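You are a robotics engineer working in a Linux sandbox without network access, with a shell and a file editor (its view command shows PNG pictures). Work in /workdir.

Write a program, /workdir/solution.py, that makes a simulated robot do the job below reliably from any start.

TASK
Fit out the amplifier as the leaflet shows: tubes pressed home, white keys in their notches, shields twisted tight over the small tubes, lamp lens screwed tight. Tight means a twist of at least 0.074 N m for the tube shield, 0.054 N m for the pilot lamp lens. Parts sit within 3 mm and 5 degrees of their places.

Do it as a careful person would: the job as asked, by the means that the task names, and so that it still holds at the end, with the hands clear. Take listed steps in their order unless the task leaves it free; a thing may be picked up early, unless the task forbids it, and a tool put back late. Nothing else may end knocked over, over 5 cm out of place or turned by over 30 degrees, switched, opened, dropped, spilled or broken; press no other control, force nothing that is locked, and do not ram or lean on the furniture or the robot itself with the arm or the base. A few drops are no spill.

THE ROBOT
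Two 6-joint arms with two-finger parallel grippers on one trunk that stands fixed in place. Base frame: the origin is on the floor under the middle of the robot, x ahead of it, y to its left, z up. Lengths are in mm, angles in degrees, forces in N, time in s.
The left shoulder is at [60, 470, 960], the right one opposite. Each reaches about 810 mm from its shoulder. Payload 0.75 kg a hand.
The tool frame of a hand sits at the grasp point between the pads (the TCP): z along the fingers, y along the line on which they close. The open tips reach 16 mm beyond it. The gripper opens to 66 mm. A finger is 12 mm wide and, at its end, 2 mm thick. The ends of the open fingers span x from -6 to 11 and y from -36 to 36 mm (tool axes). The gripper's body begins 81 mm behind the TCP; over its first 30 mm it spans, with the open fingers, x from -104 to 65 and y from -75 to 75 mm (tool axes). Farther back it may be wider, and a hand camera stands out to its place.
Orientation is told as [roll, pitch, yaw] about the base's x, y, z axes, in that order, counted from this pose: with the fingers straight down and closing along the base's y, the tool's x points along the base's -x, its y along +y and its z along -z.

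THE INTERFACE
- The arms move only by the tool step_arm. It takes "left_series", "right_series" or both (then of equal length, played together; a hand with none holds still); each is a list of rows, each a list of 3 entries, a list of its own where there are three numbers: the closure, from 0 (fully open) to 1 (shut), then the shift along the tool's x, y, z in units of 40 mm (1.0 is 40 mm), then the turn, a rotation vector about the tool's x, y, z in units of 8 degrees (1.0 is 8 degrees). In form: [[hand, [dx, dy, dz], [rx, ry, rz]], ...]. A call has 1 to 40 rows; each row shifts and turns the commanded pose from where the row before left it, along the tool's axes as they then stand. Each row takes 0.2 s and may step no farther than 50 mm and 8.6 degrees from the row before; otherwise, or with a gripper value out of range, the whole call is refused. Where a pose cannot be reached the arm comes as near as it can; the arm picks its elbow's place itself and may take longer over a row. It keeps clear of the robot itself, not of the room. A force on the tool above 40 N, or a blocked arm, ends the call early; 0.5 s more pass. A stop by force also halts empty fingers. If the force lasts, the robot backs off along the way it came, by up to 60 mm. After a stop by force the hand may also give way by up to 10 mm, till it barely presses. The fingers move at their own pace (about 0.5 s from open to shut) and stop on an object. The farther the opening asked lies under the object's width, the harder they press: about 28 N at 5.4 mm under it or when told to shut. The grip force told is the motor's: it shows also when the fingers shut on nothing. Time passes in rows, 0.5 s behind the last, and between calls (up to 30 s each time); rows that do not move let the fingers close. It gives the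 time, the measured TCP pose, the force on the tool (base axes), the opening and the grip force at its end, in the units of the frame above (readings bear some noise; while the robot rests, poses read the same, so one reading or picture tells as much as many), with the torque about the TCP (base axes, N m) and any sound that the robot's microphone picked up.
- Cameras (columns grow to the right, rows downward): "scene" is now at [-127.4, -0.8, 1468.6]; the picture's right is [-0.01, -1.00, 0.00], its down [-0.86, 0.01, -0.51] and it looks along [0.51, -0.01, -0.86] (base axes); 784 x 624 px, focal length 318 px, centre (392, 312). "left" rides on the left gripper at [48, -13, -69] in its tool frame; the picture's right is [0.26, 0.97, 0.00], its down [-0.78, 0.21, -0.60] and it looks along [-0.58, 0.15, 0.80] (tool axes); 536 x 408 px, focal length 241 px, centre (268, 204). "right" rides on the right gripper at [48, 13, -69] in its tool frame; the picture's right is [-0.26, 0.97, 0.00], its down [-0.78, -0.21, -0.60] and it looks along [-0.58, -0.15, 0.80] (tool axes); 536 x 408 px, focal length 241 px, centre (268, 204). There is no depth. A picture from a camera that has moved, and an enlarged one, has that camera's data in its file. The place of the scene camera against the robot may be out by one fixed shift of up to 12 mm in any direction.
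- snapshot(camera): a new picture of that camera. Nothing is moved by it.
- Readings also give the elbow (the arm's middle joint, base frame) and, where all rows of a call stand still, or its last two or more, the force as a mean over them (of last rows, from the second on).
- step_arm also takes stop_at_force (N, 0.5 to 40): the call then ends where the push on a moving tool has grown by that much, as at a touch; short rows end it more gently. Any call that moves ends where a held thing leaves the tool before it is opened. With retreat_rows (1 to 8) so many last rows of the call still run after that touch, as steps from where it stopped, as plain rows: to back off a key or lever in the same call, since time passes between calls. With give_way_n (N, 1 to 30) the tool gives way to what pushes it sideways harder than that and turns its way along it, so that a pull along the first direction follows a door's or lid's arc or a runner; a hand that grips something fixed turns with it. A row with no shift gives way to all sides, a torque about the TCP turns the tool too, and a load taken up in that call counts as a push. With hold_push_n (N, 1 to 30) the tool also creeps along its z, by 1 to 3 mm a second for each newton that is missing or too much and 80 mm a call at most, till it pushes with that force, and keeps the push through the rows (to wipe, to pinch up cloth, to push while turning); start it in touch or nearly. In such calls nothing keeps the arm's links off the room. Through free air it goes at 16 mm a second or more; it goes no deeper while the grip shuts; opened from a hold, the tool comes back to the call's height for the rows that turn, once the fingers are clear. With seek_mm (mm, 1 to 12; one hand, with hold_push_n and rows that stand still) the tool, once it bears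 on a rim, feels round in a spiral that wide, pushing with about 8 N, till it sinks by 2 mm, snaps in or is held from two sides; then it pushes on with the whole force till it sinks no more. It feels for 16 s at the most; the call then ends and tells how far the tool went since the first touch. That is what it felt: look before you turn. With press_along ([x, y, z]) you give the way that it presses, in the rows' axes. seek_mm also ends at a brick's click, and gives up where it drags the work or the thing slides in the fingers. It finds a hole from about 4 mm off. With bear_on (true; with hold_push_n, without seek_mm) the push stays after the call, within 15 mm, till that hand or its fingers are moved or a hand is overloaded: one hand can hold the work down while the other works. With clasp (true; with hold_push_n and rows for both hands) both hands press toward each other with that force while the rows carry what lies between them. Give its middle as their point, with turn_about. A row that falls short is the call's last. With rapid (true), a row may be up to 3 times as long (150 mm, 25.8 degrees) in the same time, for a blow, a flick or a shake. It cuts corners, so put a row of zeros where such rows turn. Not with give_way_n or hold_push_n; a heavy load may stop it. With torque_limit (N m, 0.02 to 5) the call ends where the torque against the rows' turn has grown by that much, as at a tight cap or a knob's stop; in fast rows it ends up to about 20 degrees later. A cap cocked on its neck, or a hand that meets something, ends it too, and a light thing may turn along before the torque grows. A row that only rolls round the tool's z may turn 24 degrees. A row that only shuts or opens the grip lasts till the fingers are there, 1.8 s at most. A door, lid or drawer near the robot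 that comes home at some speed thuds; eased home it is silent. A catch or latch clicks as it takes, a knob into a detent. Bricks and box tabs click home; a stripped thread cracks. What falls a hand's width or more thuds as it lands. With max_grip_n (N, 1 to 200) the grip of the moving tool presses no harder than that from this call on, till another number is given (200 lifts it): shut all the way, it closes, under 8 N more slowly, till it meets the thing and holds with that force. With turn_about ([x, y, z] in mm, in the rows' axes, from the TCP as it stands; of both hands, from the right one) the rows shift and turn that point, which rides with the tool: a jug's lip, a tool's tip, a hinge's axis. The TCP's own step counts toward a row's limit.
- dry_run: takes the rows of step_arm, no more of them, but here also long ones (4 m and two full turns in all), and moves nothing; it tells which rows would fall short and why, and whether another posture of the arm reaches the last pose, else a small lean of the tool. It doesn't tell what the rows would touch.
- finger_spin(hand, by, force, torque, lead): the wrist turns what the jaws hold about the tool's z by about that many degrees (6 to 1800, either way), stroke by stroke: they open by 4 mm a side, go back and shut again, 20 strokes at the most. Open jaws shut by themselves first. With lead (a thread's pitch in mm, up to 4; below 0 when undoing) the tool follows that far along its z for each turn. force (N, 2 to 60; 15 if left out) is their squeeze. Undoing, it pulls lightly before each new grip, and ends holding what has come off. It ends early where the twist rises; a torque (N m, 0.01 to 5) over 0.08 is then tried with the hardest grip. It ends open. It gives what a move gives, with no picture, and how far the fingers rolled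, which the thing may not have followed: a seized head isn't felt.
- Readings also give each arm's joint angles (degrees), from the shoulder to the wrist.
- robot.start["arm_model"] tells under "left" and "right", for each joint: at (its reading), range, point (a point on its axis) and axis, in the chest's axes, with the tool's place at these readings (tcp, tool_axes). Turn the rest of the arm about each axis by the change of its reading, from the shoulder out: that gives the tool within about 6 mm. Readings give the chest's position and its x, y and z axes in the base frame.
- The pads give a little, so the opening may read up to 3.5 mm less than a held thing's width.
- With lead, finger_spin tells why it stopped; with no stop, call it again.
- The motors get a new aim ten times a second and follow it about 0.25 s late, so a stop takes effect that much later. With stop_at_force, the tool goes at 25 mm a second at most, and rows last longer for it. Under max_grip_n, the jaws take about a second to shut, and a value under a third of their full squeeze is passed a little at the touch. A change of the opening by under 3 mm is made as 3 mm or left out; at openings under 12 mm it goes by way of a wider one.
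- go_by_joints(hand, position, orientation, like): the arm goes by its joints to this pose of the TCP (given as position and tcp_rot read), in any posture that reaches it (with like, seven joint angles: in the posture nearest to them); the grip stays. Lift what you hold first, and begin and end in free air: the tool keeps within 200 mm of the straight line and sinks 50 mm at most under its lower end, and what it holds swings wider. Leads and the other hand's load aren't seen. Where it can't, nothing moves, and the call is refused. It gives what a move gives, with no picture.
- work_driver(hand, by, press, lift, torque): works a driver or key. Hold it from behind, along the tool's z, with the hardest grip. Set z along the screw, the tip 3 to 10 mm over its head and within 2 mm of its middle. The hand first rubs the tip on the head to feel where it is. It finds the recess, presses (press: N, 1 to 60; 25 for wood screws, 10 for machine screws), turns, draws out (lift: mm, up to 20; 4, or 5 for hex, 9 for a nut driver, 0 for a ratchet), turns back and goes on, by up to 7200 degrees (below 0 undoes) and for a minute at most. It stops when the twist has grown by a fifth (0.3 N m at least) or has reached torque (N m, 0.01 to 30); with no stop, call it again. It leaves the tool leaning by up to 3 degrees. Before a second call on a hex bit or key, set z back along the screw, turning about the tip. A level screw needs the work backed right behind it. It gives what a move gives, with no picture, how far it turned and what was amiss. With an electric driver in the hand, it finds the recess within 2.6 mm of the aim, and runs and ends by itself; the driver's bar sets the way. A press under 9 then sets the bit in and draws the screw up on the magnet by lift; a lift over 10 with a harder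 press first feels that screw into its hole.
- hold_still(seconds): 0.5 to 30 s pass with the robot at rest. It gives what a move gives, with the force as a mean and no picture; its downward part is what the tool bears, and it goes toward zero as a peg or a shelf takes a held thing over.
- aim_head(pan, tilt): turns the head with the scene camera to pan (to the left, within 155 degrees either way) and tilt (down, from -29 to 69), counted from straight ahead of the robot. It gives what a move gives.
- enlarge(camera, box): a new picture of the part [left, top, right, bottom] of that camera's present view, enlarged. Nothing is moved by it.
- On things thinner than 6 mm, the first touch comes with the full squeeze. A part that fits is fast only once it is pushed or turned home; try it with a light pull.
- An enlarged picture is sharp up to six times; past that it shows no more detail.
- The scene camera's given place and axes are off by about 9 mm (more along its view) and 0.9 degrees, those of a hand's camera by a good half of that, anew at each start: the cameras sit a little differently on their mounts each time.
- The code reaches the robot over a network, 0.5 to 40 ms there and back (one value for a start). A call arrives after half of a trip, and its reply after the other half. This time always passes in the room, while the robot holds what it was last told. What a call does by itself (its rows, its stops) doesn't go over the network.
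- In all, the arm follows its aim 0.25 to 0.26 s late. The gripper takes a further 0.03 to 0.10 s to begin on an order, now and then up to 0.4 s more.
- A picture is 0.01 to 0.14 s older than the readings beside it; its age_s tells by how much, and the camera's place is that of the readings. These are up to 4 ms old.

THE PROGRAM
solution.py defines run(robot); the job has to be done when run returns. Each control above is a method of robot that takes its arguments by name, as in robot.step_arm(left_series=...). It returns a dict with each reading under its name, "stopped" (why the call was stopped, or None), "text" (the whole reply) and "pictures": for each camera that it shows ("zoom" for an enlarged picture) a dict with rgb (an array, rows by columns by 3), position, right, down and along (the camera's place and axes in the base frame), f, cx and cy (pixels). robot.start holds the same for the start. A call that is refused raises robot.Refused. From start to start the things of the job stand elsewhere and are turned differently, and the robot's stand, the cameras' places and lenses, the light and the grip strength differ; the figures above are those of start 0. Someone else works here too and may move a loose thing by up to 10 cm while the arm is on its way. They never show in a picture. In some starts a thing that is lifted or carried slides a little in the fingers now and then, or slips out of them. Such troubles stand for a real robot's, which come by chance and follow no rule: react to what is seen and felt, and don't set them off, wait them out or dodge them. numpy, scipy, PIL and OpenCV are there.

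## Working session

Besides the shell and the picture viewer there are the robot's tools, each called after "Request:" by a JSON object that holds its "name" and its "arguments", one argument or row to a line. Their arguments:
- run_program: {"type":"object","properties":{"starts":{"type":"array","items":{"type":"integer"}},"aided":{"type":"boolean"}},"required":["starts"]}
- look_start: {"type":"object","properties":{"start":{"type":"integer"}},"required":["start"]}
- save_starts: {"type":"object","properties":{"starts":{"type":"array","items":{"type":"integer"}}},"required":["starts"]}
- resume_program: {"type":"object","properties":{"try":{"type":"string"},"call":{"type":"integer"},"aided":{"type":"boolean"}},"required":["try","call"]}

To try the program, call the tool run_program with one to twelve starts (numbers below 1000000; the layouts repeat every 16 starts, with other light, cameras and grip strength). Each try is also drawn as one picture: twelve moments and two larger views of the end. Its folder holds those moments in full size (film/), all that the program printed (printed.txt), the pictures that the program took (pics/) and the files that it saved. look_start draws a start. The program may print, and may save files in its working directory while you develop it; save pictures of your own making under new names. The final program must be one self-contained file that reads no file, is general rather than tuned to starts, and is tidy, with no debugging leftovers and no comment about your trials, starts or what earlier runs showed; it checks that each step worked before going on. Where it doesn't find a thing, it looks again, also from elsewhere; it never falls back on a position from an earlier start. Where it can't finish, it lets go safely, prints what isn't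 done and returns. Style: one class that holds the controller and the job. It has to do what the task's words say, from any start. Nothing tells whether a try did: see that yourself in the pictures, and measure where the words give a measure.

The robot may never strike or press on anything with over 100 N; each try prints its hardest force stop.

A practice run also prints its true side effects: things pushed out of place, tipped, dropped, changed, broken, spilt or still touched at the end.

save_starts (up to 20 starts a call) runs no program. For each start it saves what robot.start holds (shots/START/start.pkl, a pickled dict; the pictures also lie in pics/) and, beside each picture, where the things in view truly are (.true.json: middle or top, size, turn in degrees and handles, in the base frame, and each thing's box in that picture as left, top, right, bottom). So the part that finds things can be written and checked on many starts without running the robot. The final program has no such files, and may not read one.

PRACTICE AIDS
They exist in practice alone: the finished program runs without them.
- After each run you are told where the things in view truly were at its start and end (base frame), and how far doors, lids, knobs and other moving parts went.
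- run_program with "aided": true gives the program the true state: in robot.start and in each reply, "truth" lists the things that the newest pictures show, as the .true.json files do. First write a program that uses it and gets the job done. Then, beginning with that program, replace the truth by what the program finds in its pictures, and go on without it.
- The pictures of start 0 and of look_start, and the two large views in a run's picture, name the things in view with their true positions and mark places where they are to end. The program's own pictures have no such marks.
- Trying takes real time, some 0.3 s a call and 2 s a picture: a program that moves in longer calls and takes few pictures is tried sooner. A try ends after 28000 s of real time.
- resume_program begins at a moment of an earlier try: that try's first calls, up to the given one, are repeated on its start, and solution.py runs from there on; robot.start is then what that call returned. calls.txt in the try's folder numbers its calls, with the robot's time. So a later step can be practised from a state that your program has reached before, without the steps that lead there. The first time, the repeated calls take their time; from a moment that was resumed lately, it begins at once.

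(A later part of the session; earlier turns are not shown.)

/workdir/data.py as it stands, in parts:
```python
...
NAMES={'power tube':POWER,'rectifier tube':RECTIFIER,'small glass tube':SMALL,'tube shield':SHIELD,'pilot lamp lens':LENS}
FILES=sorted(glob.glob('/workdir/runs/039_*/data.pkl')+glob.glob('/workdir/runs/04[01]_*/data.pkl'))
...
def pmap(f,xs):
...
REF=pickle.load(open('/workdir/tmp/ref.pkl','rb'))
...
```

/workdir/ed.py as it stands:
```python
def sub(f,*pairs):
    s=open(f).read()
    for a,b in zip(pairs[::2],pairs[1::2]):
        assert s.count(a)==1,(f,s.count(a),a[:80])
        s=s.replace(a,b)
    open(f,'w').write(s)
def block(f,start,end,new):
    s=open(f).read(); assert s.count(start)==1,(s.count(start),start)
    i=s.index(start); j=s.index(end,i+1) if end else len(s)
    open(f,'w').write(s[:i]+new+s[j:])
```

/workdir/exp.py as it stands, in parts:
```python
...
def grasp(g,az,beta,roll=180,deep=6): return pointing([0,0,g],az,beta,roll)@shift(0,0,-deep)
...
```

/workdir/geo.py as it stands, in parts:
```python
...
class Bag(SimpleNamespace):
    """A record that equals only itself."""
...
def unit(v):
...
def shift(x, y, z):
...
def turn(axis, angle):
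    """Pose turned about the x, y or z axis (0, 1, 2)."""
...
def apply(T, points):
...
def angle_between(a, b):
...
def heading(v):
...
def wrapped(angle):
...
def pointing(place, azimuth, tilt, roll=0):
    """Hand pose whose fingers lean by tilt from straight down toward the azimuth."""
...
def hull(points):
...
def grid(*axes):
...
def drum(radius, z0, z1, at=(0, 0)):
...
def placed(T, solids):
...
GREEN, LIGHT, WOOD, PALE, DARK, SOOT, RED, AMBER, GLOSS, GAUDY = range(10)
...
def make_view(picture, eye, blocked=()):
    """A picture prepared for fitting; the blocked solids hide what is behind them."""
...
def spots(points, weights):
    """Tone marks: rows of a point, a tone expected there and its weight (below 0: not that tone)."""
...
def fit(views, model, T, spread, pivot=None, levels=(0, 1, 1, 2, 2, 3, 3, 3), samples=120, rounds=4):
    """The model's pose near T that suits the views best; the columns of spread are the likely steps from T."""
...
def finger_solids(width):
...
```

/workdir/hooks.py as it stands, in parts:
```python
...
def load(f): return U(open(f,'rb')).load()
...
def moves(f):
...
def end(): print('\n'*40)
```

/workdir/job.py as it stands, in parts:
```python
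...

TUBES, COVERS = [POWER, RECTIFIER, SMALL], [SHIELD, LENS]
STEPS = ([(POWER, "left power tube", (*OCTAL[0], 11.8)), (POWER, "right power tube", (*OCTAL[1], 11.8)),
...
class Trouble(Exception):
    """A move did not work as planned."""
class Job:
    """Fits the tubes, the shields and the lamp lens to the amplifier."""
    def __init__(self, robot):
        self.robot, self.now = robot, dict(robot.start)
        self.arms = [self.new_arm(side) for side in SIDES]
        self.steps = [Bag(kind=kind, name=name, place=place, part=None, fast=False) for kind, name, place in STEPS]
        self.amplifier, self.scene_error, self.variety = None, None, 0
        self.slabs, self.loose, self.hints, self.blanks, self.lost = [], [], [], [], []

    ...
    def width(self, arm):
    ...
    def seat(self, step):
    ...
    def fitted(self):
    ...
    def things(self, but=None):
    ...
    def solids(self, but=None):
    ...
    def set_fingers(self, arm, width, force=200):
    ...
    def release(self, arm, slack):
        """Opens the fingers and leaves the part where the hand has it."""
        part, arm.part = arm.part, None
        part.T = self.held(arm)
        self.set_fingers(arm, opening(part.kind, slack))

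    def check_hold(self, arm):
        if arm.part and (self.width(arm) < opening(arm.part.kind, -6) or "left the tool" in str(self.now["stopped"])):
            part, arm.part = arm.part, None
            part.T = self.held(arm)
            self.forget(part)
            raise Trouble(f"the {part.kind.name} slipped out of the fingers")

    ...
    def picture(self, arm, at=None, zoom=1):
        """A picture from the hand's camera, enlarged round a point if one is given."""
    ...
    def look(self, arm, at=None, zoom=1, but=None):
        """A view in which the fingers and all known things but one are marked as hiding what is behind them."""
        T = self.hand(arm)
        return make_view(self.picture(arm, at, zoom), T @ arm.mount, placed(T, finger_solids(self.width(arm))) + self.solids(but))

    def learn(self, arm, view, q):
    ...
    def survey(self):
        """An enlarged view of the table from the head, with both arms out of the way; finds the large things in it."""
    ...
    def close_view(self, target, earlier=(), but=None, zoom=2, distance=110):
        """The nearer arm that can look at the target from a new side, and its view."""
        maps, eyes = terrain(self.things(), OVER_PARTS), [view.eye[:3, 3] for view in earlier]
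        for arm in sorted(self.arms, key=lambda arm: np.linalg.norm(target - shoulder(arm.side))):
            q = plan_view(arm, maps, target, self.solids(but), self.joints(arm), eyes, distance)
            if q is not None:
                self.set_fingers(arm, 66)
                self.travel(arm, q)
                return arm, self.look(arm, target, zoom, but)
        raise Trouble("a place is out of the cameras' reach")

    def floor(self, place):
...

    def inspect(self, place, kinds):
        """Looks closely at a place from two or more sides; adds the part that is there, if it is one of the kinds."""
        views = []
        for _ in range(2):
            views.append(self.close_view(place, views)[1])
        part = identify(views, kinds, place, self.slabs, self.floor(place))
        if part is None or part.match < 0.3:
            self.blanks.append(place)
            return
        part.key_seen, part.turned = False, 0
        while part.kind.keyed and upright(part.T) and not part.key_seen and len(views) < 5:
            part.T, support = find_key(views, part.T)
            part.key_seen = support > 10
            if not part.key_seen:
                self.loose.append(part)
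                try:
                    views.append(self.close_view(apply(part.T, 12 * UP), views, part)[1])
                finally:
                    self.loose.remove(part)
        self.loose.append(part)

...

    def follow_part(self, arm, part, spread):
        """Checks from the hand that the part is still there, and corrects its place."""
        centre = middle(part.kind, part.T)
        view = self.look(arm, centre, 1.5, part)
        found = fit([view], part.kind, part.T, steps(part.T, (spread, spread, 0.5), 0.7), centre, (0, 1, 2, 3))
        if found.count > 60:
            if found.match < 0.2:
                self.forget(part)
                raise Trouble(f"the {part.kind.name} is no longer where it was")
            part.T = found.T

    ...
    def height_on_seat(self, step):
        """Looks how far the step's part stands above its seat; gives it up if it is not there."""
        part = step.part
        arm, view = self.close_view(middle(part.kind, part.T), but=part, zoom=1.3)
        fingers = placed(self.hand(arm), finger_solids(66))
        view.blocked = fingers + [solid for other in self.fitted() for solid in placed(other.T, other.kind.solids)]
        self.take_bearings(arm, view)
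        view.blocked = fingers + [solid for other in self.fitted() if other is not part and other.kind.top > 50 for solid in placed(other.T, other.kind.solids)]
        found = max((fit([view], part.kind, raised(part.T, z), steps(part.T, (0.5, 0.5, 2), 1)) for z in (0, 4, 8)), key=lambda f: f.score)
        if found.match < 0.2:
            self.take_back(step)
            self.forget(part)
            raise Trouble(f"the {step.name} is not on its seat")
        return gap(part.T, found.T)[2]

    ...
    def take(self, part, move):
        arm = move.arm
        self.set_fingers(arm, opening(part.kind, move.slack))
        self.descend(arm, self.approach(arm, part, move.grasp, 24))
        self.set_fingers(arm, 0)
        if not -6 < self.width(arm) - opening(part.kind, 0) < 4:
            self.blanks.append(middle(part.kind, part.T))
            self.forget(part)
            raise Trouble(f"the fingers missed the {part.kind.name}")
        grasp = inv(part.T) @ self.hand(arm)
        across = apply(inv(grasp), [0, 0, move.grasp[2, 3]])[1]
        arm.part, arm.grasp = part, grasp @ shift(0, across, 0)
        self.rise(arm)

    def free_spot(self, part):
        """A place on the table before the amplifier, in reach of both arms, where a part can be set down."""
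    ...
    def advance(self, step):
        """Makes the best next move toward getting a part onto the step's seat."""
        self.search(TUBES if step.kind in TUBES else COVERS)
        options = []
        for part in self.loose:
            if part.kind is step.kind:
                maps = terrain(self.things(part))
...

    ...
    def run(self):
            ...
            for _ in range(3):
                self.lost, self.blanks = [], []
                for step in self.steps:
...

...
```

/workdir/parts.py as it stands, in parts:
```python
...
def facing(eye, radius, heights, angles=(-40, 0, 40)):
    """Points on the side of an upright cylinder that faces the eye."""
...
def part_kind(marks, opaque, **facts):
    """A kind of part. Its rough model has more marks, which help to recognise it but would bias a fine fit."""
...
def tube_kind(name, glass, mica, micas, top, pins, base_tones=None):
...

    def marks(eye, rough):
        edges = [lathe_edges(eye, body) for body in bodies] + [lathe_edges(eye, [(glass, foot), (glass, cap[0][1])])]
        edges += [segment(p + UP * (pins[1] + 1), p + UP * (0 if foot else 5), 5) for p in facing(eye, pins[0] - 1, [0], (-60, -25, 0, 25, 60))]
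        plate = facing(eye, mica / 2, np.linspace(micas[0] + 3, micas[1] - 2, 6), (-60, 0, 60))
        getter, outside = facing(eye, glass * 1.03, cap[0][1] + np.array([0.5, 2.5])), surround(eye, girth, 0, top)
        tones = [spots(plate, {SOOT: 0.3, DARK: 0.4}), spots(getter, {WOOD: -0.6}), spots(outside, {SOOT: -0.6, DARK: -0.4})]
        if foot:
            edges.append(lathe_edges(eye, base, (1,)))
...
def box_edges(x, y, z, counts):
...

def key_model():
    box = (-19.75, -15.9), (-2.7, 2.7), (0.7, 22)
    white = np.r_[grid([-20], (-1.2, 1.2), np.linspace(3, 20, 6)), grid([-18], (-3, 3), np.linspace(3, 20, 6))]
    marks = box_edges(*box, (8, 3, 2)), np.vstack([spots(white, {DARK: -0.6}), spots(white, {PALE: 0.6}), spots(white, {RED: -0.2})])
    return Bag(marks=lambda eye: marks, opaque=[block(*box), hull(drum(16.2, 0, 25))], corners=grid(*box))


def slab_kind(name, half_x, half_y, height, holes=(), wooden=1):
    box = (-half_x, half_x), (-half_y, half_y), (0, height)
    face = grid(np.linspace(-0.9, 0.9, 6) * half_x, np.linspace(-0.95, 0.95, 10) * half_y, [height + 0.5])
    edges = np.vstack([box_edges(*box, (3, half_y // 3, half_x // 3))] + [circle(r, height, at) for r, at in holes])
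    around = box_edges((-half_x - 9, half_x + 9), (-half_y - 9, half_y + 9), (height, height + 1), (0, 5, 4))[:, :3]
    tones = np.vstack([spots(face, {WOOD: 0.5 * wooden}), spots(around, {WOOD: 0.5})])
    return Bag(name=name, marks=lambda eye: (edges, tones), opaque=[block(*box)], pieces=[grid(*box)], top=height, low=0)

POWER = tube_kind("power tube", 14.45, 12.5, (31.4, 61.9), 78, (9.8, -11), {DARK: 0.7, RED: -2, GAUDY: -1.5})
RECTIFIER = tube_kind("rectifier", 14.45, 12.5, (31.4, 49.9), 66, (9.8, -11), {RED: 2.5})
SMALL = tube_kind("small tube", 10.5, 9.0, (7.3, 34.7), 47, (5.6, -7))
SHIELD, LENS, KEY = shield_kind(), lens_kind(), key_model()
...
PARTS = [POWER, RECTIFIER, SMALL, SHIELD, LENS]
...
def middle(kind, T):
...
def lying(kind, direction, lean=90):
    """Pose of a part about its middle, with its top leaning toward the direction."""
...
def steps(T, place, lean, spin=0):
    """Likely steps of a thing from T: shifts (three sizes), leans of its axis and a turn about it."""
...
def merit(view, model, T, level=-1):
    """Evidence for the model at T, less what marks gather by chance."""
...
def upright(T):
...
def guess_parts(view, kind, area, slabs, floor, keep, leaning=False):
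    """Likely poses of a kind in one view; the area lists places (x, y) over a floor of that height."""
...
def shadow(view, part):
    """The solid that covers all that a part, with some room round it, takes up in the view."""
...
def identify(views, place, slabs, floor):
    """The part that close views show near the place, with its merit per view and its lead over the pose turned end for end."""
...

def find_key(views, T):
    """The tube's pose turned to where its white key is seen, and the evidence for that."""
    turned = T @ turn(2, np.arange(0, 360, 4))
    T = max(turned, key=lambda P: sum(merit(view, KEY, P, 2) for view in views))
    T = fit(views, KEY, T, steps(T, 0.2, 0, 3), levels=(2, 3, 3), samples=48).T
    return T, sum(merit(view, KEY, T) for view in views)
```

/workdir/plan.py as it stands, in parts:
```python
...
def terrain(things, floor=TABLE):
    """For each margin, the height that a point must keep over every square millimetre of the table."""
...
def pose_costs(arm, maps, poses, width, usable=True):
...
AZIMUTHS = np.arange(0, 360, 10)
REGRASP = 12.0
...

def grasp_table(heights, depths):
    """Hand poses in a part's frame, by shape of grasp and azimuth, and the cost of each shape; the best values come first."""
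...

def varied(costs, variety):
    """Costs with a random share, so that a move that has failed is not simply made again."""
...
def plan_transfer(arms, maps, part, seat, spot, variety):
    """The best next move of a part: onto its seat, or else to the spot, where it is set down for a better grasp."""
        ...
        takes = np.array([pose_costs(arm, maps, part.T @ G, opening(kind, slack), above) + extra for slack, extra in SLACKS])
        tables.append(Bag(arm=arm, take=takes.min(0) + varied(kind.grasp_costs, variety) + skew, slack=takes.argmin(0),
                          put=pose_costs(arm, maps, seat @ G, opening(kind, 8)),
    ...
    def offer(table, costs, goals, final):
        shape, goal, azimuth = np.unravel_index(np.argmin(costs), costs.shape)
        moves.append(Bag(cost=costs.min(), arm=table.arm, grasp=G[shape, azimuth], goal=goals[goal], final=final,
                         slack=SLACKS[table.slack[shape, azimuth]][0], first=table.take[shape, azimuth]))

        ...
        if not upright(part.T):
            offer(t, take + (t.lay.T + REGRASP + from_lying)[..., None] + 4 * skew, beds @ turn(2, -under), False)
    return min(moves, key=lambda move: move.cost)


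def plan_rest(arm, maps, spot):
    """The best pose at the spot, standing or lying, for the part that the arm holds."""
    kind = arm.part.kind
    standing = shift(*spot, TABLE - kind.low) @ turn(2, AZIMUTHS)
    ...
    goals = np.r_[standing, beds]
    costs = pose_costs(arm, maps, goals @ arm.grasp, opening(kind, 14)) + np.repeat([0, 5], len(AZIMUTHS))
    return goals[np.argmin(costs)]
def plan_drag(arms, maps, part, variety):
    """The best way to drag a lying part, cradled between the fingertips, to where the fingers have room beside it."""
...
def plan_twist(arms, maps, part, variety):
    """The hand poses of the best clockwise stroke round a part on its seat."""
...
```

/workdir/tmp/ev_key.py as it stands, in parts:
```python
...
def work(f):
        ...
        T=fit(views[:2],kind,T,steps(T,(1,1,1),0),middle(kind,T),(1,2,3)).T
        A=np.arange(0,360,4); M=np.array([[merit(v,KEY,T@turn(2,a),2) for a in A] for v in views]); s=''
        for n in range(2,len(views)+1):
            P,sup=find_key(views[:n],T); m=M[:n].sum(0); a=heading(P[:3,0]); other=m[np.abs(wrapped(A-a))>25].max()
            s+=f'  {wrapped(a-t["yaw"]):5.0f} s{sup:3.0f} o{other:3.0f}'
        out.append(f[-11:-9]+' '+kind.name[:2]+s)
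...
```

View /workdir/tmp/m.png

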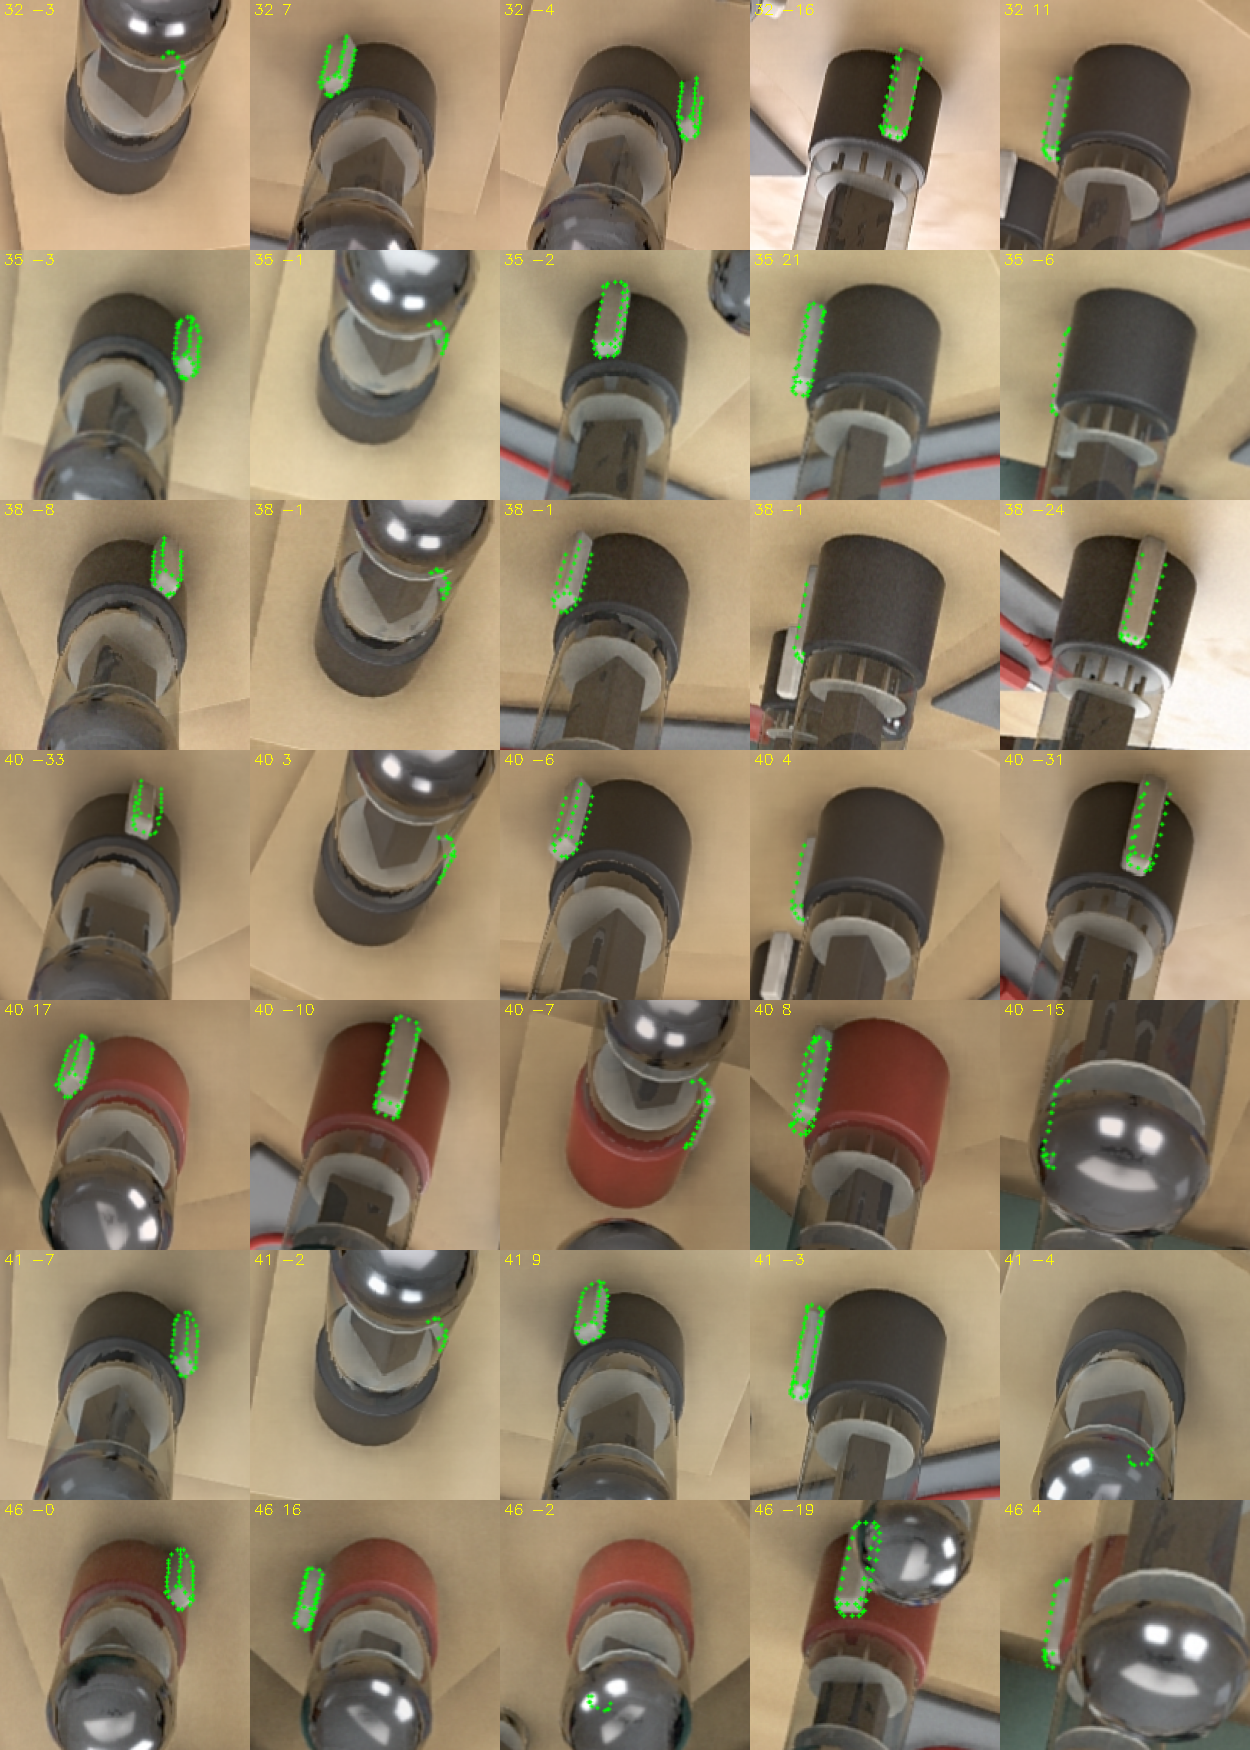

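```bash
cd /workdir && python - <<'E'
from ed import *
block('parts.py','def key_model():','def slab_kind','''def key_model():
    """The white key of a big tube: a bar that is lighter than the base beside it."""
    box = (-19.75, -15.9), (-2.7, 2.7), (0.7, 22)
    edges, heights = box_edges(*box, (8, 3, 2)), np.linspace(4, 18, 8)
    covered, beside = (facing(np.array([-1, 0, 0]), 16.3, heights, angles) for angles in ((-3, 3), (-30, 30)))

    def marks(eye):
        tones = np.r_[spots(covered + 20 * unit(eye - covered), {DARK: -1}), spots(beside, {DARK: 1})]
        return edges, tones[:len(tones) * int(abs(heading(-eye)) < 60)]

    return Bag(marks=marks, opaque=[block(*box), hull(drum(16.2, 0, 25)), hull(drum(14.5, 25, 60))])


''')
block('parts.py','def find_key','','''def find_key(views, T):
    """The tube's pose turned to where its key is seen best, and whether that is beyond doubt."""
    angles = np.arange(0, 360, 4)
    merits = np.array([sum(merit(view, KEY, P, 1) for view in views) for P in T @ turn(2, angles)])
    rival = merits[np.abs(wrapped(angles - angles[np.argmax(merits)])) > 30].max()
    T = T @ turn(2, angles[np.argmax(merits)])
    return fit(views, KEY, T, steps(T, 0.5, 0, 3), levels=(2, 3, 3), samples=48).T, merits.max() > max(rival, 0) + 14
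''')
sub('tmp/ev_key.py',"merit(v,KEY,T@turn(2,a),2)","merit(v,KEY,T@turn(2,a),1)","s{sup:3.0f} o{other:3.0f}'","{\"*\" if sup else \" \"}{m.max():3.0f} o{other:3.0f}'")
E
./py tmp/ev_key.py
```

```text
32 po      1 * 28 o  9     -0 * 36 o 13     -1 * 52 o 12     -0 * 58 o 14
32 po     -0   18 o 14      1 * 61 o 14      1 * 48 o 14     -0 * 59 o 15
33 po    -13   15 o 13     -4   22 o 17     -5   22 o 16     -3   17 o 16
34 po     -5   24 o 13     -5 * 36 o 10     -5 * 40 o -1     -5 * 41 o -2
34 re     -1 * 37 o 15     -1 * 50 o 25     -2 * 62 o 25     -4 * 96 o 25
35 po    133   14 o 11     -5 * 30 o 14     -5 * 43 o 14     -5 * 42 o 20
35 po     -1 * 36 o 14     -5 * 50 o 11     -3 * 91 o 10     -5 * 97 o 10
37 po     -0 * 30 o 11      0 * 32 o  3     -5 * 35 o  4     -6 * 45 o  3
37 re    -18   20 o 14     -5 * 41 o 14     -4 * 47 o 14     -4 * 73 o 14
38 po     -3   23 o 14      3 * 45 o 10      2 * 45 o 13      2 * 59 o 13
38 po      1   34 o 20     -4 * 47 o 11     -6 * 51 o 11     -3 * 88 o  8
39 po     -0   23 o 12     -1 * 37 o 11     -1 * 38 o 10     -6 * 60 o 10
36 po     -1 * 35 o 13     -2 * 46 o 15     -3 * 42 o 13     -4 * 58 o 15
36 po     -1   30 o 20     -1 * 44 o 20     -1 * 46 o 20     -1 * 88 o 21
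36 re     -1 * 38 o 13     -0 * 50 o 23     -1 * 61 o 24     -4 * 76 o 24
40 po      6   18 o  9      7 * 42 o  7      6 * 44 o 11      6 * 54 o 11
40 po      1 * 44 o 10    -10 * 50 o 11     -4 * 62 o  9     -5 * 69 o  8
40 re     -1 * 57 o 13     -1 * 61 o 14     -1 * 68 o 15     -1 * 68 o 14
41 po    132   12 o 12     -3 * 30 o 12     -3 * 43 o 13     -3 * 43 o -2
41 po     -2   16 o 11     -2 * 53 o 11     -4 * 53 o  3     -2 * 57 o  2
41 re     -7 * 33 o 10     -7 * 33 o 15     -6 * 38 o 13     -4 * 60 o 13
42 po     -2 * 35 o 12     -4 * 67 o  9     -4 * 67 o -4     -3 * 76 o -8
42 re     -4 * 41 o 14     -4 * 41 o 18     -4 * 46 o 17     -6 * 47 o 18
43 po     -1 * 35 o  9     -2 * 38 o  7     -2 * 39 o  7     -2 * 57 o  6
43 po     -3 * 43 o 10     -2 * 43 o  8     -2 * 55 o  9     -3 * 80 o  6
44 po      1 * 34 o 16     -6 * 74 o  9     -6 * 74 o -5     -6 * 73 o -2
44 re     -2 * 35 o 10     -1 * 44 o 10     -2 * 57 o 11     -1 * 64 o  8
45 re     -3 * 41 o 13     -3 * 41 o 23     -2 * 42 o 25     -4 * 69 o 23
46 po     -0 * 38 o 19     -5 * 60 o 13     -3 * 60 o  3     -4 * 66 o  3
46 re     -6   22 o 15     -6   22 o 18     -4   28 o 18     -5   29 o 16
47 po      1 * 38 o 19     -5 * 68 o 13     -3 * 68 o 18     -2 * 75 o 18
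```

```bash
cd /workdir && python - <<'E'
from ed import *
sub('parts.py','''    def marks(eye):
        tones = np.r_[spots(covered + 20 * unit(eye - covered), {DARK: -1}), spots(beside, {DARK: 1})]
        return edges, tones[:len(tones) * int(abs(heading(-eye)) < 60)]

    return Bag(marks=marks, opaque=[block(*box), hull(drum(16.2, 0, 25)), hull(drum(14.5, 25, 60))])
''','''    def marks(eye, rough):
        if rough and abs(heading(-eye)) < 60:
            return [edges], [spots(covered + 20 * unit(eye - covered), {DARK: -1}), spots(beside, {DARK: 1})]
        return [edges], [spots(white, {DARK: -0.6, RED: -0.2})]

    return part_kind(marks, [block(*box), hull(drum(16.2, 0, 25)), hull(drum(14.5, 25, 60))])
''','''((-3, 3), (-30, 30)))
''','''((-3, 3), (-30, 30)))
    white = np.r_[grid([-20], (-1.2, 1.2), heights), grid([-18], (-3, 3), heights)]
''','sum(merit(view, KEY, P, 1)','sum(merit(view, KEY.rough, P, 1)','steps(T, 0.5, 0, 3), levels=(2, 3, 3), samples=48)','steps(T, 0.3, 0, 4), levels=(1, 2, 3, 3), samples=48)')
sub('tmp/ev_key.py',"merit(v,KEY,T@turn(2,a),1)","merit(v,KEY.rough,T@turn(2,a),1)")
E
./py tmp/ev_key.py | cut -c1-60 | paste - -
```

```text
32 po     -1   28 o 21    131   36 o 32     -1   47 o 43    	32 po   -164   34 o 29      1 * 71 o 34      1 * 59 o 35    
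33 po     89   22 o 18     92   36 o 31     95   36 o 31    	34 po    -71   36 o 25     -4 * 43 o 25     -4 * 42 o 22    
34 re     -1   38 o 26    161   47 o 44     -1   58 o 47    	35 po    133   34 o 27    133   34 o 31     -0 * 49 o 34    
35 po     -1 * 45 o 23     -0 * 58 o 23      0 * 99 o 24    	37 po      0   30 o 23      1 * 28 o 13      0 * 30 o 13    
37 re    142   35 o 34     -1   41 o 35     -1 * 52 o 34    	38 po    -55   29 o 26      1 * 45 o 26      1   46 o 36    
38 po      0   30 o 23     -0 * 42 o 23      1 * 45 o 23    	39 po    -72   36 o 26     -0 * 42 o 26     -0   44 o 30    
36 po     -0   35 o 25    150   39 o 37     -1   36 o 28    	36 po   -118   44 o 30     -3   46 o 44   -118   48 o 43    
36 re     -1 * 38 o 23     -0   49 o 45     -1 * 71 o 46    	40 po    156   20 o 18      6 * 42 o 20      4   47 o 36    
40 po      1 * 47 o 22     -0 * 50 o 20      1 * 63 o 20    	40 re     -0 * 57 o 25      0 * 56 o 19     -1 * 71 o 24    
41 po    147   33 o 22    147   33 o 31      3 * 50 o 33    	41 po    -19 * 37 o 20     -0 * 68 o 20      0 * 68 o 10    
41 re     -1   33 o 23    130   39 o 33     -2   44 o 36    	42 po     -2   34 o 27     -1 * 64 o 25     -2 * 64 o 12    
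42 re     -2 * 41 o 26     -2   41 o 35     -2 * 53 o 36    	43 po     -1   34 o 28     -1   32 o 28     -0   31 o 29    
43 po     -1 * 55 o 21     -0 * 55 o 31      1 * 53 o 34    	44 po     16   35 o 23      0 * 69 o 23     -0 * 69 o 10    
44 re     -2   35 o 28     -1   44 o 30     -0 * 56 o 35    	45 re     -1 * 41 o 25     -1   41 o 37     -1   48 o 39    
46 po     -1   36 o 26     -2 * 60 o 25     -2 * 60 o 15    	46 re     -2   31 o 27    118   35 o 31     -2   37 o 35    
47 po     -1   36 o 29     -1 * 63 o 25     -1 * 63 o 41    	
```

```bash
cd /workdir && python - <<'E'
from ed import *
sub('parts.py','''        if rough and abs(heading(-eye)) < 60:
            return [edges], [spots(covered + 20 * unit(eye - covered), {DARK: -1}), spots(beside, {DARK: 1})]
        return [edges], [spots(white, {DARK: -0.6, RED: -0.2})]
''','''        if not rough:
            return [edges], [spots(white, {DARK: -0.6, RED: -0.2})]
        in_front = float(abs(heading(-eye)) < 60)
        return [edges], [spots(covered + 20 * unit(eye - covered), {DARK: -in_front}), spots(beside, {DARK: in_front})]
''')
E
./py tmp/ev_key.py | cut -c1-60 | paste - -
```

```text
32 po     -1 * 28 o  9     -1 * 36 o 13     -1 * 52 o 12    	32 po     -0   18 o 14      1 * 61 o 14      1 * 48 o 14    
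33 po     -3   15 o 13     -0   22 o 17     -0   22 o 16    	34 po     -4   25 o 13     -4 * 36 o 10     -4 * 40 o -1    
34 re     -1 * 37 o 15     -0 * 50 o 25     -1 * 62 o 25    	35 po    133   14 o 11     -0 * 30 o 14     -0 * 43 o 14    
35 po     -1 * 36 o 14     -0 * 50 o 11      0 * 91 o 10    	37 po      0 * 30 o 11      1 * 32 o  3      0 * 35 o  4    
37 re    -16   20 o 14     -1 * 41 o 14     -1 * 47 o 14    	38 po     -1   23 o 14      1 * 45 o 10      1 * 45 o 13    
38 po      0   34 o 20     -0 * 47 o 11      1 * 51 o 11    	39 po     -0   23 o 13     -0 * 37 o 10     -0 * 38 o 10    
36 po     -0 * 35 o 13     -1 * 46 o 15     -1 * 43 o 13    	36 po     -2   30 o 20     -3 * 44 o 20     -2 * 46 o 20    
36 re     -1 * 38 o 13     -0 * 50 o 23     -1 * 61 o 24    	40 po      6   18 o  9      6 * 42 o  7      4 * 44 o 11    
40 po      1 * 44 o 10     -0 * 50 o 11      1 * 62 o  9    	40 re     -0 * 57 o 13      0 * 61 o 14     -1 * 68 o 15    
41 po    132   12 o 12      0 * 31 o 12      3 * 43 o 13    	41 po     -7   16 o 12     -0 * 53 o 12      0 * 53 o  3    
41 re     -1 * 33 o 10     -1 * 33 o 15     -2 * 38 o 13    	42 po     -1 * 35 o 12     -1 * 67 o  9     -2 * 67 o -4    
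42 re     -2 * 41 o 14     -2 * 41 o 18     -2 * 46 o 17    	43 po     -1 * 34 o  9     -1 * 37 o  7     -0 * 37 o  7    
43 po     -1 * 43 o 10     -0 * 43 o  8      1 * 55 o  9    	44 po     -1 * 34 o 16      0 * 74 o  9     -0 * 74 o -5    
44 re     -2 * 35 o 10     -1 * 44 o 10     -0 * 57 o 11    	45 re     -1 * 41 o 13     -1 * 41 o 23     -1 * 42 o 25    
46 po     -1 * 38 o 19     -2 * 62 o 13     -2 * 62 o  3    	46 re     -3   22 o 15     -3   22 o 18     -2   28 o 18    
47 po     -1 * 38 o 19     -1 * 67 o 13     -1 * 67 o 18    	
```

```bash
cd /workdir && python - <<'E'
from ed import *
block('job.py','    def inspect(self, place, kinds):','    def follow_part','''    def inspect(self, place):
        """Looks closely at a place, from more sides while in doubt, and notes the part there; tells whether there is one."""
        views, part = [], None
        for _ in range(5):
            view = self.close_view(place, views)
            if view is None:
                break
            view.blocked += [shadow(view, known) for known in self.loose]
            views.append(view)
            if len(views) > 1:
                part = identify(views, place, self.slabs, self.floor(place))
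                if part is None or part.merit < 25:
                    break
                centred = np.linalg.norm(middle(part.kind, part.T) - place) < 35
                place, keyless = middle(part.kind, part.T), not (part.kind.keyed and upright(part.T))
                part.T, part.key_seen = (part.T, False) if keyless else find_key(views, part.T)
                if centred and part.merit > 45 and part.lead > 20 and (keyless or part.key_seen):
                    break
        if part is None or part.merit < 37:
            return False
        part.turned = 0
        self.loose.append(part)
        return True

    def missing(self, kinds=PARTS):
        have = [part.kind for part in self.loose + self.fitted()] + self.lost
        wanted = [step.kind for step in self.steps]
        return [kind for kind in kinds for _ in range(wanted.count(kind) - have.count(kind))]

    def forget(self, part):
        """Gives up the part's known pose; the search for it begins there."""
        self.loose.remove(part)
        place = middle(part.kind, part.T)
        self.hints.append(np.r_[place[:2], min(place[2], self.floor(place) + 45)])

    def comb(self, view, area, floor, keep, blanks):
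        """Inspects what looks like missing parts in the view, the likeliest first; notes the places without any."""
        guesses = [g for kind in dict.fromkeys(self.missing()) for g in guess_parts(view, kind, area, self.slabs, floor, keep)]
        for _ in range(keep):
            view.blocked += [shadow(view, known) for known in self.loose]
            guesses = [g for g in guesses if g.kind in self.missing() and merit(view, g.kind.rough, g.T) > 30
                       and all(np.linalg.norm(middle(g.kind, g.T) - blank) > 30 for blank in blanks)]
            if not guesses:
                break
            best = max(guesses, key=lambda g: merit(view, g.kind.rough, g.T))
            if not self.inspect(middle(best.kind, best.T)):
                blanks.append(middle(best.kind, best.T))

    def search(self):
        """Finds the missing parts where they last were, else from the head, else from the hands; gives up the rest."""
        hints, blanks = self.hints[::-1], []
        self.hints = []
        for place in 2 * hints:
            if self.missing() and not any(place is blank for blank in blanks) and not self.inspect(place):
                blanks.append(place)
        table = grid(np.arange(240, self.amplifier.T[0, 3] + 110, 3), np.arange(-660, 660, 3))
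        deck = apply(self.amplifier.T, grid(np.arange(-78, 80, 3), np.arange(-159, 160, 3), [0]))[:, :2]
        if self.missing():
            self.comb(self.survey(), table, TABLE, 24, blanks)
        targets = [*grid((320, 470, 620), range(-540, 541, 180), [TABLE]), *apply(self.amplifier.T, grid([-20], (-80, 80), [0])),
                   *(slab.T[:3, 3] + offset for slab in self.slabs for offset in grid((-70, 70), (-80, 80), [0]))]
        while self.missing() and targets:
            home = hints[0] if hints else self.slabs[not self.missing(TUBES)].T[:3, 3]
            target = targets.pop(np.argmin(np.linalg.norm(targets - home, axis=1)))
            floor = self.floor(target)
            view = self.close_view(np.r_[target[:2], floor], zoom=1, distance=130)
            if view is not None:
                self.comb(view, deck if floor > TABLE else table[np.abs(table - target[:2]).max(1) < 125], floor, 6, blanks)
        self.lost += self.missing()

''')
sub('job.py','''        """The nearer arm that can look at the target from a new side, and its view."""''','''        """A view of the target from a new side, by the nearer arm that can get one, if any."""''',
'''                return arm, self.look(arm, target, zoom, but)
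        raise Trouble("a place is out of the cameras' reach")
''','''                return self.look(arm, target, zoom, but)
        return None
''','''        return make_view(self.picture(arm, at, zoom), T @ arm.mount, placed(T, finger_solids(self.width(arm))) + self.solids(but))
''','''        view = make_view(self.picture(arm, at, zoom), T @ arm.mount, placed(T, finger_solids(self.width(arm))) + self.solids(but))
        view.arm = arm
        return view
''','''        arm, view = self.close_view(middle(part.kind, part.T), but=part, zoom=1.3)
        fingers''','''        view = self.close_view(middle(part.kind, part.T), but=part, zoom=1.3)
        if view is None:
            raise Trouble(f"the {step.name} is out of the cameras' reach")
        arm = view.arm
        fingers''','self.slabs, self.loose, self.hints, self.blanks, self.lost = [], [], [], [], []','self.slabs, self.loose, self.hints, self.lost = [], [], [], []',
'            self.blanks.append(middle(part.kind, part.T))\n','','self.lost, self.blanks = [], []','self.lost = []','self.search(TUBES if step.kind in TUBES else COVERS)','self.search()',
'TUBES, COVERS = [POWER, RECTIFIER, SMALL], [SHIELD, LENS]','TUBES = [POWER, RECTIFIER, SMALL]')

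block('plan.py','def grasp_table(','def varied','''def grasp_table(heights, depths, tilts=range(0, 101, 10), rolls=(0, 180)):
    """Hand poses in a part's frame, by shape of grasp and azimuth, and the cost of each shape; the best values come first."""
    index = grid(range(len(heights)), range(len(depths)), tilts, rolls)
    height, depth = np.take(heights, index[:, 0].astype(int)), np.take(depths, index[:, 1].astype(int))
    tilt, roll = index[:, 2:].T
    poses = pointing(np.outer(height, UP)[:, None], AZIMUTHS, tilt[:, None], roll[:, None]) @ shift(0, 0, -depth[:, None])
    eyes = apply(poses[:, 0], [(48, 0, -69)])[:, 0]
    endwise = np.interp(angle_between(unit(eyes - np.outer(height, UP)), UP), (10, 35), (7, 0)) + (roll == 180)
    foot = inv(poses[:, 0])[:, :3, 3] - (48, 0, -69)
    cut_off = np.interp(np.degrees(np.arctan2(foot[:, 0], foot[:, 2])), (-4, 10), (0, 4))
    return poses, (index[:, 0] + 2 * index[:, 1] + np.interp(tilt, (50, 70, 100), (0, 1, 5)) + endwise + cut_off)[:, None]


for _kind, _heights, _depths in ((POWER, (45, 53, 37, 61), (6, 12)), (RECTIFIER, (42, 35, 50), (6, 12)),
                                 (SMALL, (29, 20, 35, 9), (9, 12.5)), (SHIELD, (42, 51, 30, 18, 8), (7, 12)),
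                                 (LENS, (7, 9), (11.5, 13))):
    _kind.grasps, _kind.grasp_costs = grasp_table(_heights, _depths)
    _kind.end_grasps = grasp_table([(_kind.low + _kind.top) / 2], [9.5], [90], (90, 270))[0]
    _kind.cradles = [35] if _kind.keyed else [0.45 * _kind.top]


def opening(kind, slack, grasp=None):
    """The fingers' opening for a grasp across the part, or from end to end."""
    endwise = grasp is not None and abs(grasp[2, 1]) > 0.7
    return min((kind.top - kind.low if endwise else 2 * kind.radius) + slack, 66)


''')
sub('plan.py','''        moves.append(Bag(cost=costs.min(), arm=table.arm, grasp=G[shape, azimuth], goal=goals[goal], final=final,
''','''        moves.append(Bag(cost=costs.min(), arm=table.arm, grasp=table.grasps[shape, azimuth], goal=goals[goal], final=final,
''','''tables.append(Bag(arm=arm, take=''','''tables.append(Bag(arm=arm, grasps=G, take=''',
'''beds @ turn(2, -under), False)
''','''beds @ turn(2, -under), False)
        if not upright(part.T) and kind in (SMALL, SHIELD):
            ends = Bag(arm=t.arm, grasps=turn(2, under) @ kind.end_grasps, slack=np.zeros((2, count), int))
            ends.take = pose_costs(t.arm, maps, part.T @ ends.grasps, 66, above) + skew + (10 if kind is SMALL else 25)
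            lay = pose_costs(t.arm, maps, beds[:, None] @ kind.end_grasps[:, 0], 66)
            offer(ends, varied(ends.take, variety)[:, None] + (lay.T + REGRASP + from_lying)[..., None] + 4 * skew, beds @ turn(2, -under), False)
''')
sub('job.py','self.set_fingers(arm, opening(part.kind, slack))','self.set_fingers(arm, opening(part.kind, slack, arm.grasp))',
'self.width(arm) < opening(arm.part.kind, -6)','self.width(arm) < opening(arm.part.kind, -6, arm.grasp)',
'self.set_fingers(arm, opening(part.kind, move.slack))','self.set_fingers(arm, opening(part.kind, move.slack, move.grasp))',
'self.width(arm) - opening(part.kind, 0) < 4','self.width(arm) - opening(part.kind, 0, move.grasp) < 4')
sub('plan.py','costs = pose_costs(arm, maps, goals @ arm.grasp, opening(kind, 14))','costs = pose_costs(arm, maps, goals @ arm.grasp, opening(kind, 14, arm.grasp))')
E
cat > tplan.py <<'E'
from data import *
def world(f):
    D=load(f); j=Job(Bag(start={})); j.amplifier=Bag(kind=AMPLIFIER,T=D['amp']); j.slabs=D['slabs']
    for k,T,m in REF[f]:
        t=D['cases'][k][1]; kind=NAMES[t['name']]
        if m<.25: T=shift(*t['centre'])@lying(kind,70 if t['tilt']>45 else 0,t['tilt'])
        if t['tilt']<5: T=shift(*T[:3,3])@turn(2,t['yaw'])
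        j.loose.append(Bag(kind=kind,T=T,key_seen=kind.keyed and upright(T)))
    return j
def work(f):
    j=world(f); s=f'{int(f[-11:-9])%16:2d}:'
    for step in j.steps:
        s+=' '+step.kind.name[:2]
        for n in range(5):
            o=[]
            for part in j.loose:
                if part.kind is step.kind:
                    maps=terrain(j.things(part)); o.append((plan_transfer(j.arms,maps,part,j.seat(step),j.free_spot(part),0),part,maps))
            m,part,maps=min(o,key=lambda o:o[0].cost)
            if not upright(part.T) and m.first>12:
                d=plan_drag(j.arms,maps,part,0); s+=f'(D{d.cost:.0f})'
                if d.cost<m.first+12 and not(part.kind is SMALL and m.first<40): s+=f'drag{d.way[:2].round()}/{m.first:.0f}'; part.T=shift(*d.way)@part.T; continue
            if not np.isfinite(m.cost): s+=f'NONE{part.T[:2,3].round()}'; j.loose.remove(part); break
            s+=f"{'E' if abs(m.grasp[2,1])>.7 else ''}{m.first:.0f}"+('' if m.slack==14 else f'w{m.slack}')+(f'/{m.cost:.0f}' if m.final else '^' if upright(m.goal) else '_')
            part.T=m.goal; part.key_seen=part.kind.keyed and upright(m.goal)
            if m.final: j.loose.remove(part); step.part=part; break
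        if step.part and step.kind.thread: w=plan_twist(j.arms,terrain(j.things(step.part)),step.part,0); s+=f't{w.cost:.0f}'
    print(s,flush=True)
if __name__=='__main__': pmap(work,[f for f in FILES if len(sys.argv)<2 or str(int(f[-11:-9])%16) in sys.argv])
E
time ./py tplan.py | sort -n
```

```text
 0: po3/5 po0^0/0 re3^0/0 sm2/2 sm12w9/12 sm(D7)15w9/17 sh1/3t5 sh4/6t5 sh12_2/5t4 le10/22t18
 1: po3/5 po8^0/0 re(D13)drag[-80.   0.]/inf2^0/0 sm0/0 sm12w9/12 sm(D13)drag[20.  0.]/inf5/7 sh0/2t4 sh2/4t4 sh10_0/3t4 le2/3t18
 2: po1/1 po1/3 re3/12 sm0/0 sm11w9/11 smE12_2/2 sh0/4t4 sh2/4t4 sh4/5t4 le5/6t18
 3: po1/2 po0/1 re8/16 sm0/0 sm(D14)E18_2/2 sm(D9)drag[-29.   8.]/573/3 sh2^0/2t4 sh4/9t4 sh(D23)drag[  -0. -130.]/169/11t7 le2/3t21
 4: po1/2 po0/1 re3/7 sm10/10 smE12_2/2 sm(D13)drag[-45.   0.]/inf2/2 sh0^0/2t4 sh6/11t5 sh7/10t6 le2/2t23
 5: po0/1 po0/0 re0/3 sm0/0 sm2/2 sm2/2 sh2^0/2t4 sh6_2/3t4 sh(D20)drag[-130.    0.]/387/10t5 le5/7t27
 6: po3/6 po0^0/0 re(D13)drag[-105.    0.]/inf2^0/1 sm(D6)16w9/19 sm(D7)30w5/32 sm(Dinf)NONE[619. 128.] sh2/4t5 sh2/3t6 sh8/10t3 le2/2t18
 7: po4/7 po0^0/0 re(Dinf)NONE[648. 199.] sm0/0 sm4/5 smE12_2/2 sh2/5t6 sh6/7t7 sh(D18)drag[-16. -58.]/22(D15)drag[ -0. -12.]/14(D14)drag[ -0. -12.]/14(D14)drag[ -0. -12.]/14(D14)drag[ -0. -12.]/14 le2/2t18
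 8: po0^4/16 po0^0/3 re0^0/3 sm0/0 sm0/3 sm(D8)13w9^0/0 sh4/10t8 sh4/6t12 sh1/3t7 le5/6t20
 9: po1/1 po1/2 re2/9 sm0/0 sm2/2 smE10_2/2 sh2/5t4 sh3/4t4 sh10/13t4 le2/2t18
10: po0/1 po7w9^0/0 re2/10 sm0/0 sm4/4 sm(D15)E14_2/2 sh1/4t4 sh(D8)drag[-77. -21.]/121/2t5 sh(D12)drag[20.  0.]/167/11t4 le2/3t18
11: po3/3 po2/10 re(D12)drag[23. 39.]/inf3^0/0 sm0/0 sm0/0 sm2/3 sh7/9t4 sh8/10t5 sh5/7t4 le4/5t18
12: po1/1 po(D5)drag[-8. 29.]/262^0/0 re2/8 sm0/0 sm0/0 sm0/0 sh3/6t4 sh4/5t4 sh2/4t4 le4/5t18
13: po7^0/0 po(D7)drag[20.  0.]/inf6^0/0 re2/6 sm2/2 sm(D14)31w5/31 sm(D13)drag[-30.   0.]/523/3 sh0/4t4 sh1/2t4 sh3/4t4 le2/2t18
14: po1/3 po(D3)drag[-8. 29.]/230^0/0 re0^0/0 sm0/0 sm0/0 sm(D5)13/15 sh1/2t4 sh1/2t5 sh4/6t4 le2/3t18
15: po1/1 po0^0/1 re(Dinf)23w9_1^0/5 sm4/4 sm5/5 sm(D13)E15_2/2 sh2^0/1t4 sh2/5t5 sh4/7t7 le4/5t21
real	2m0.345s
user	3m46.722s
sys	0m7.254s
```

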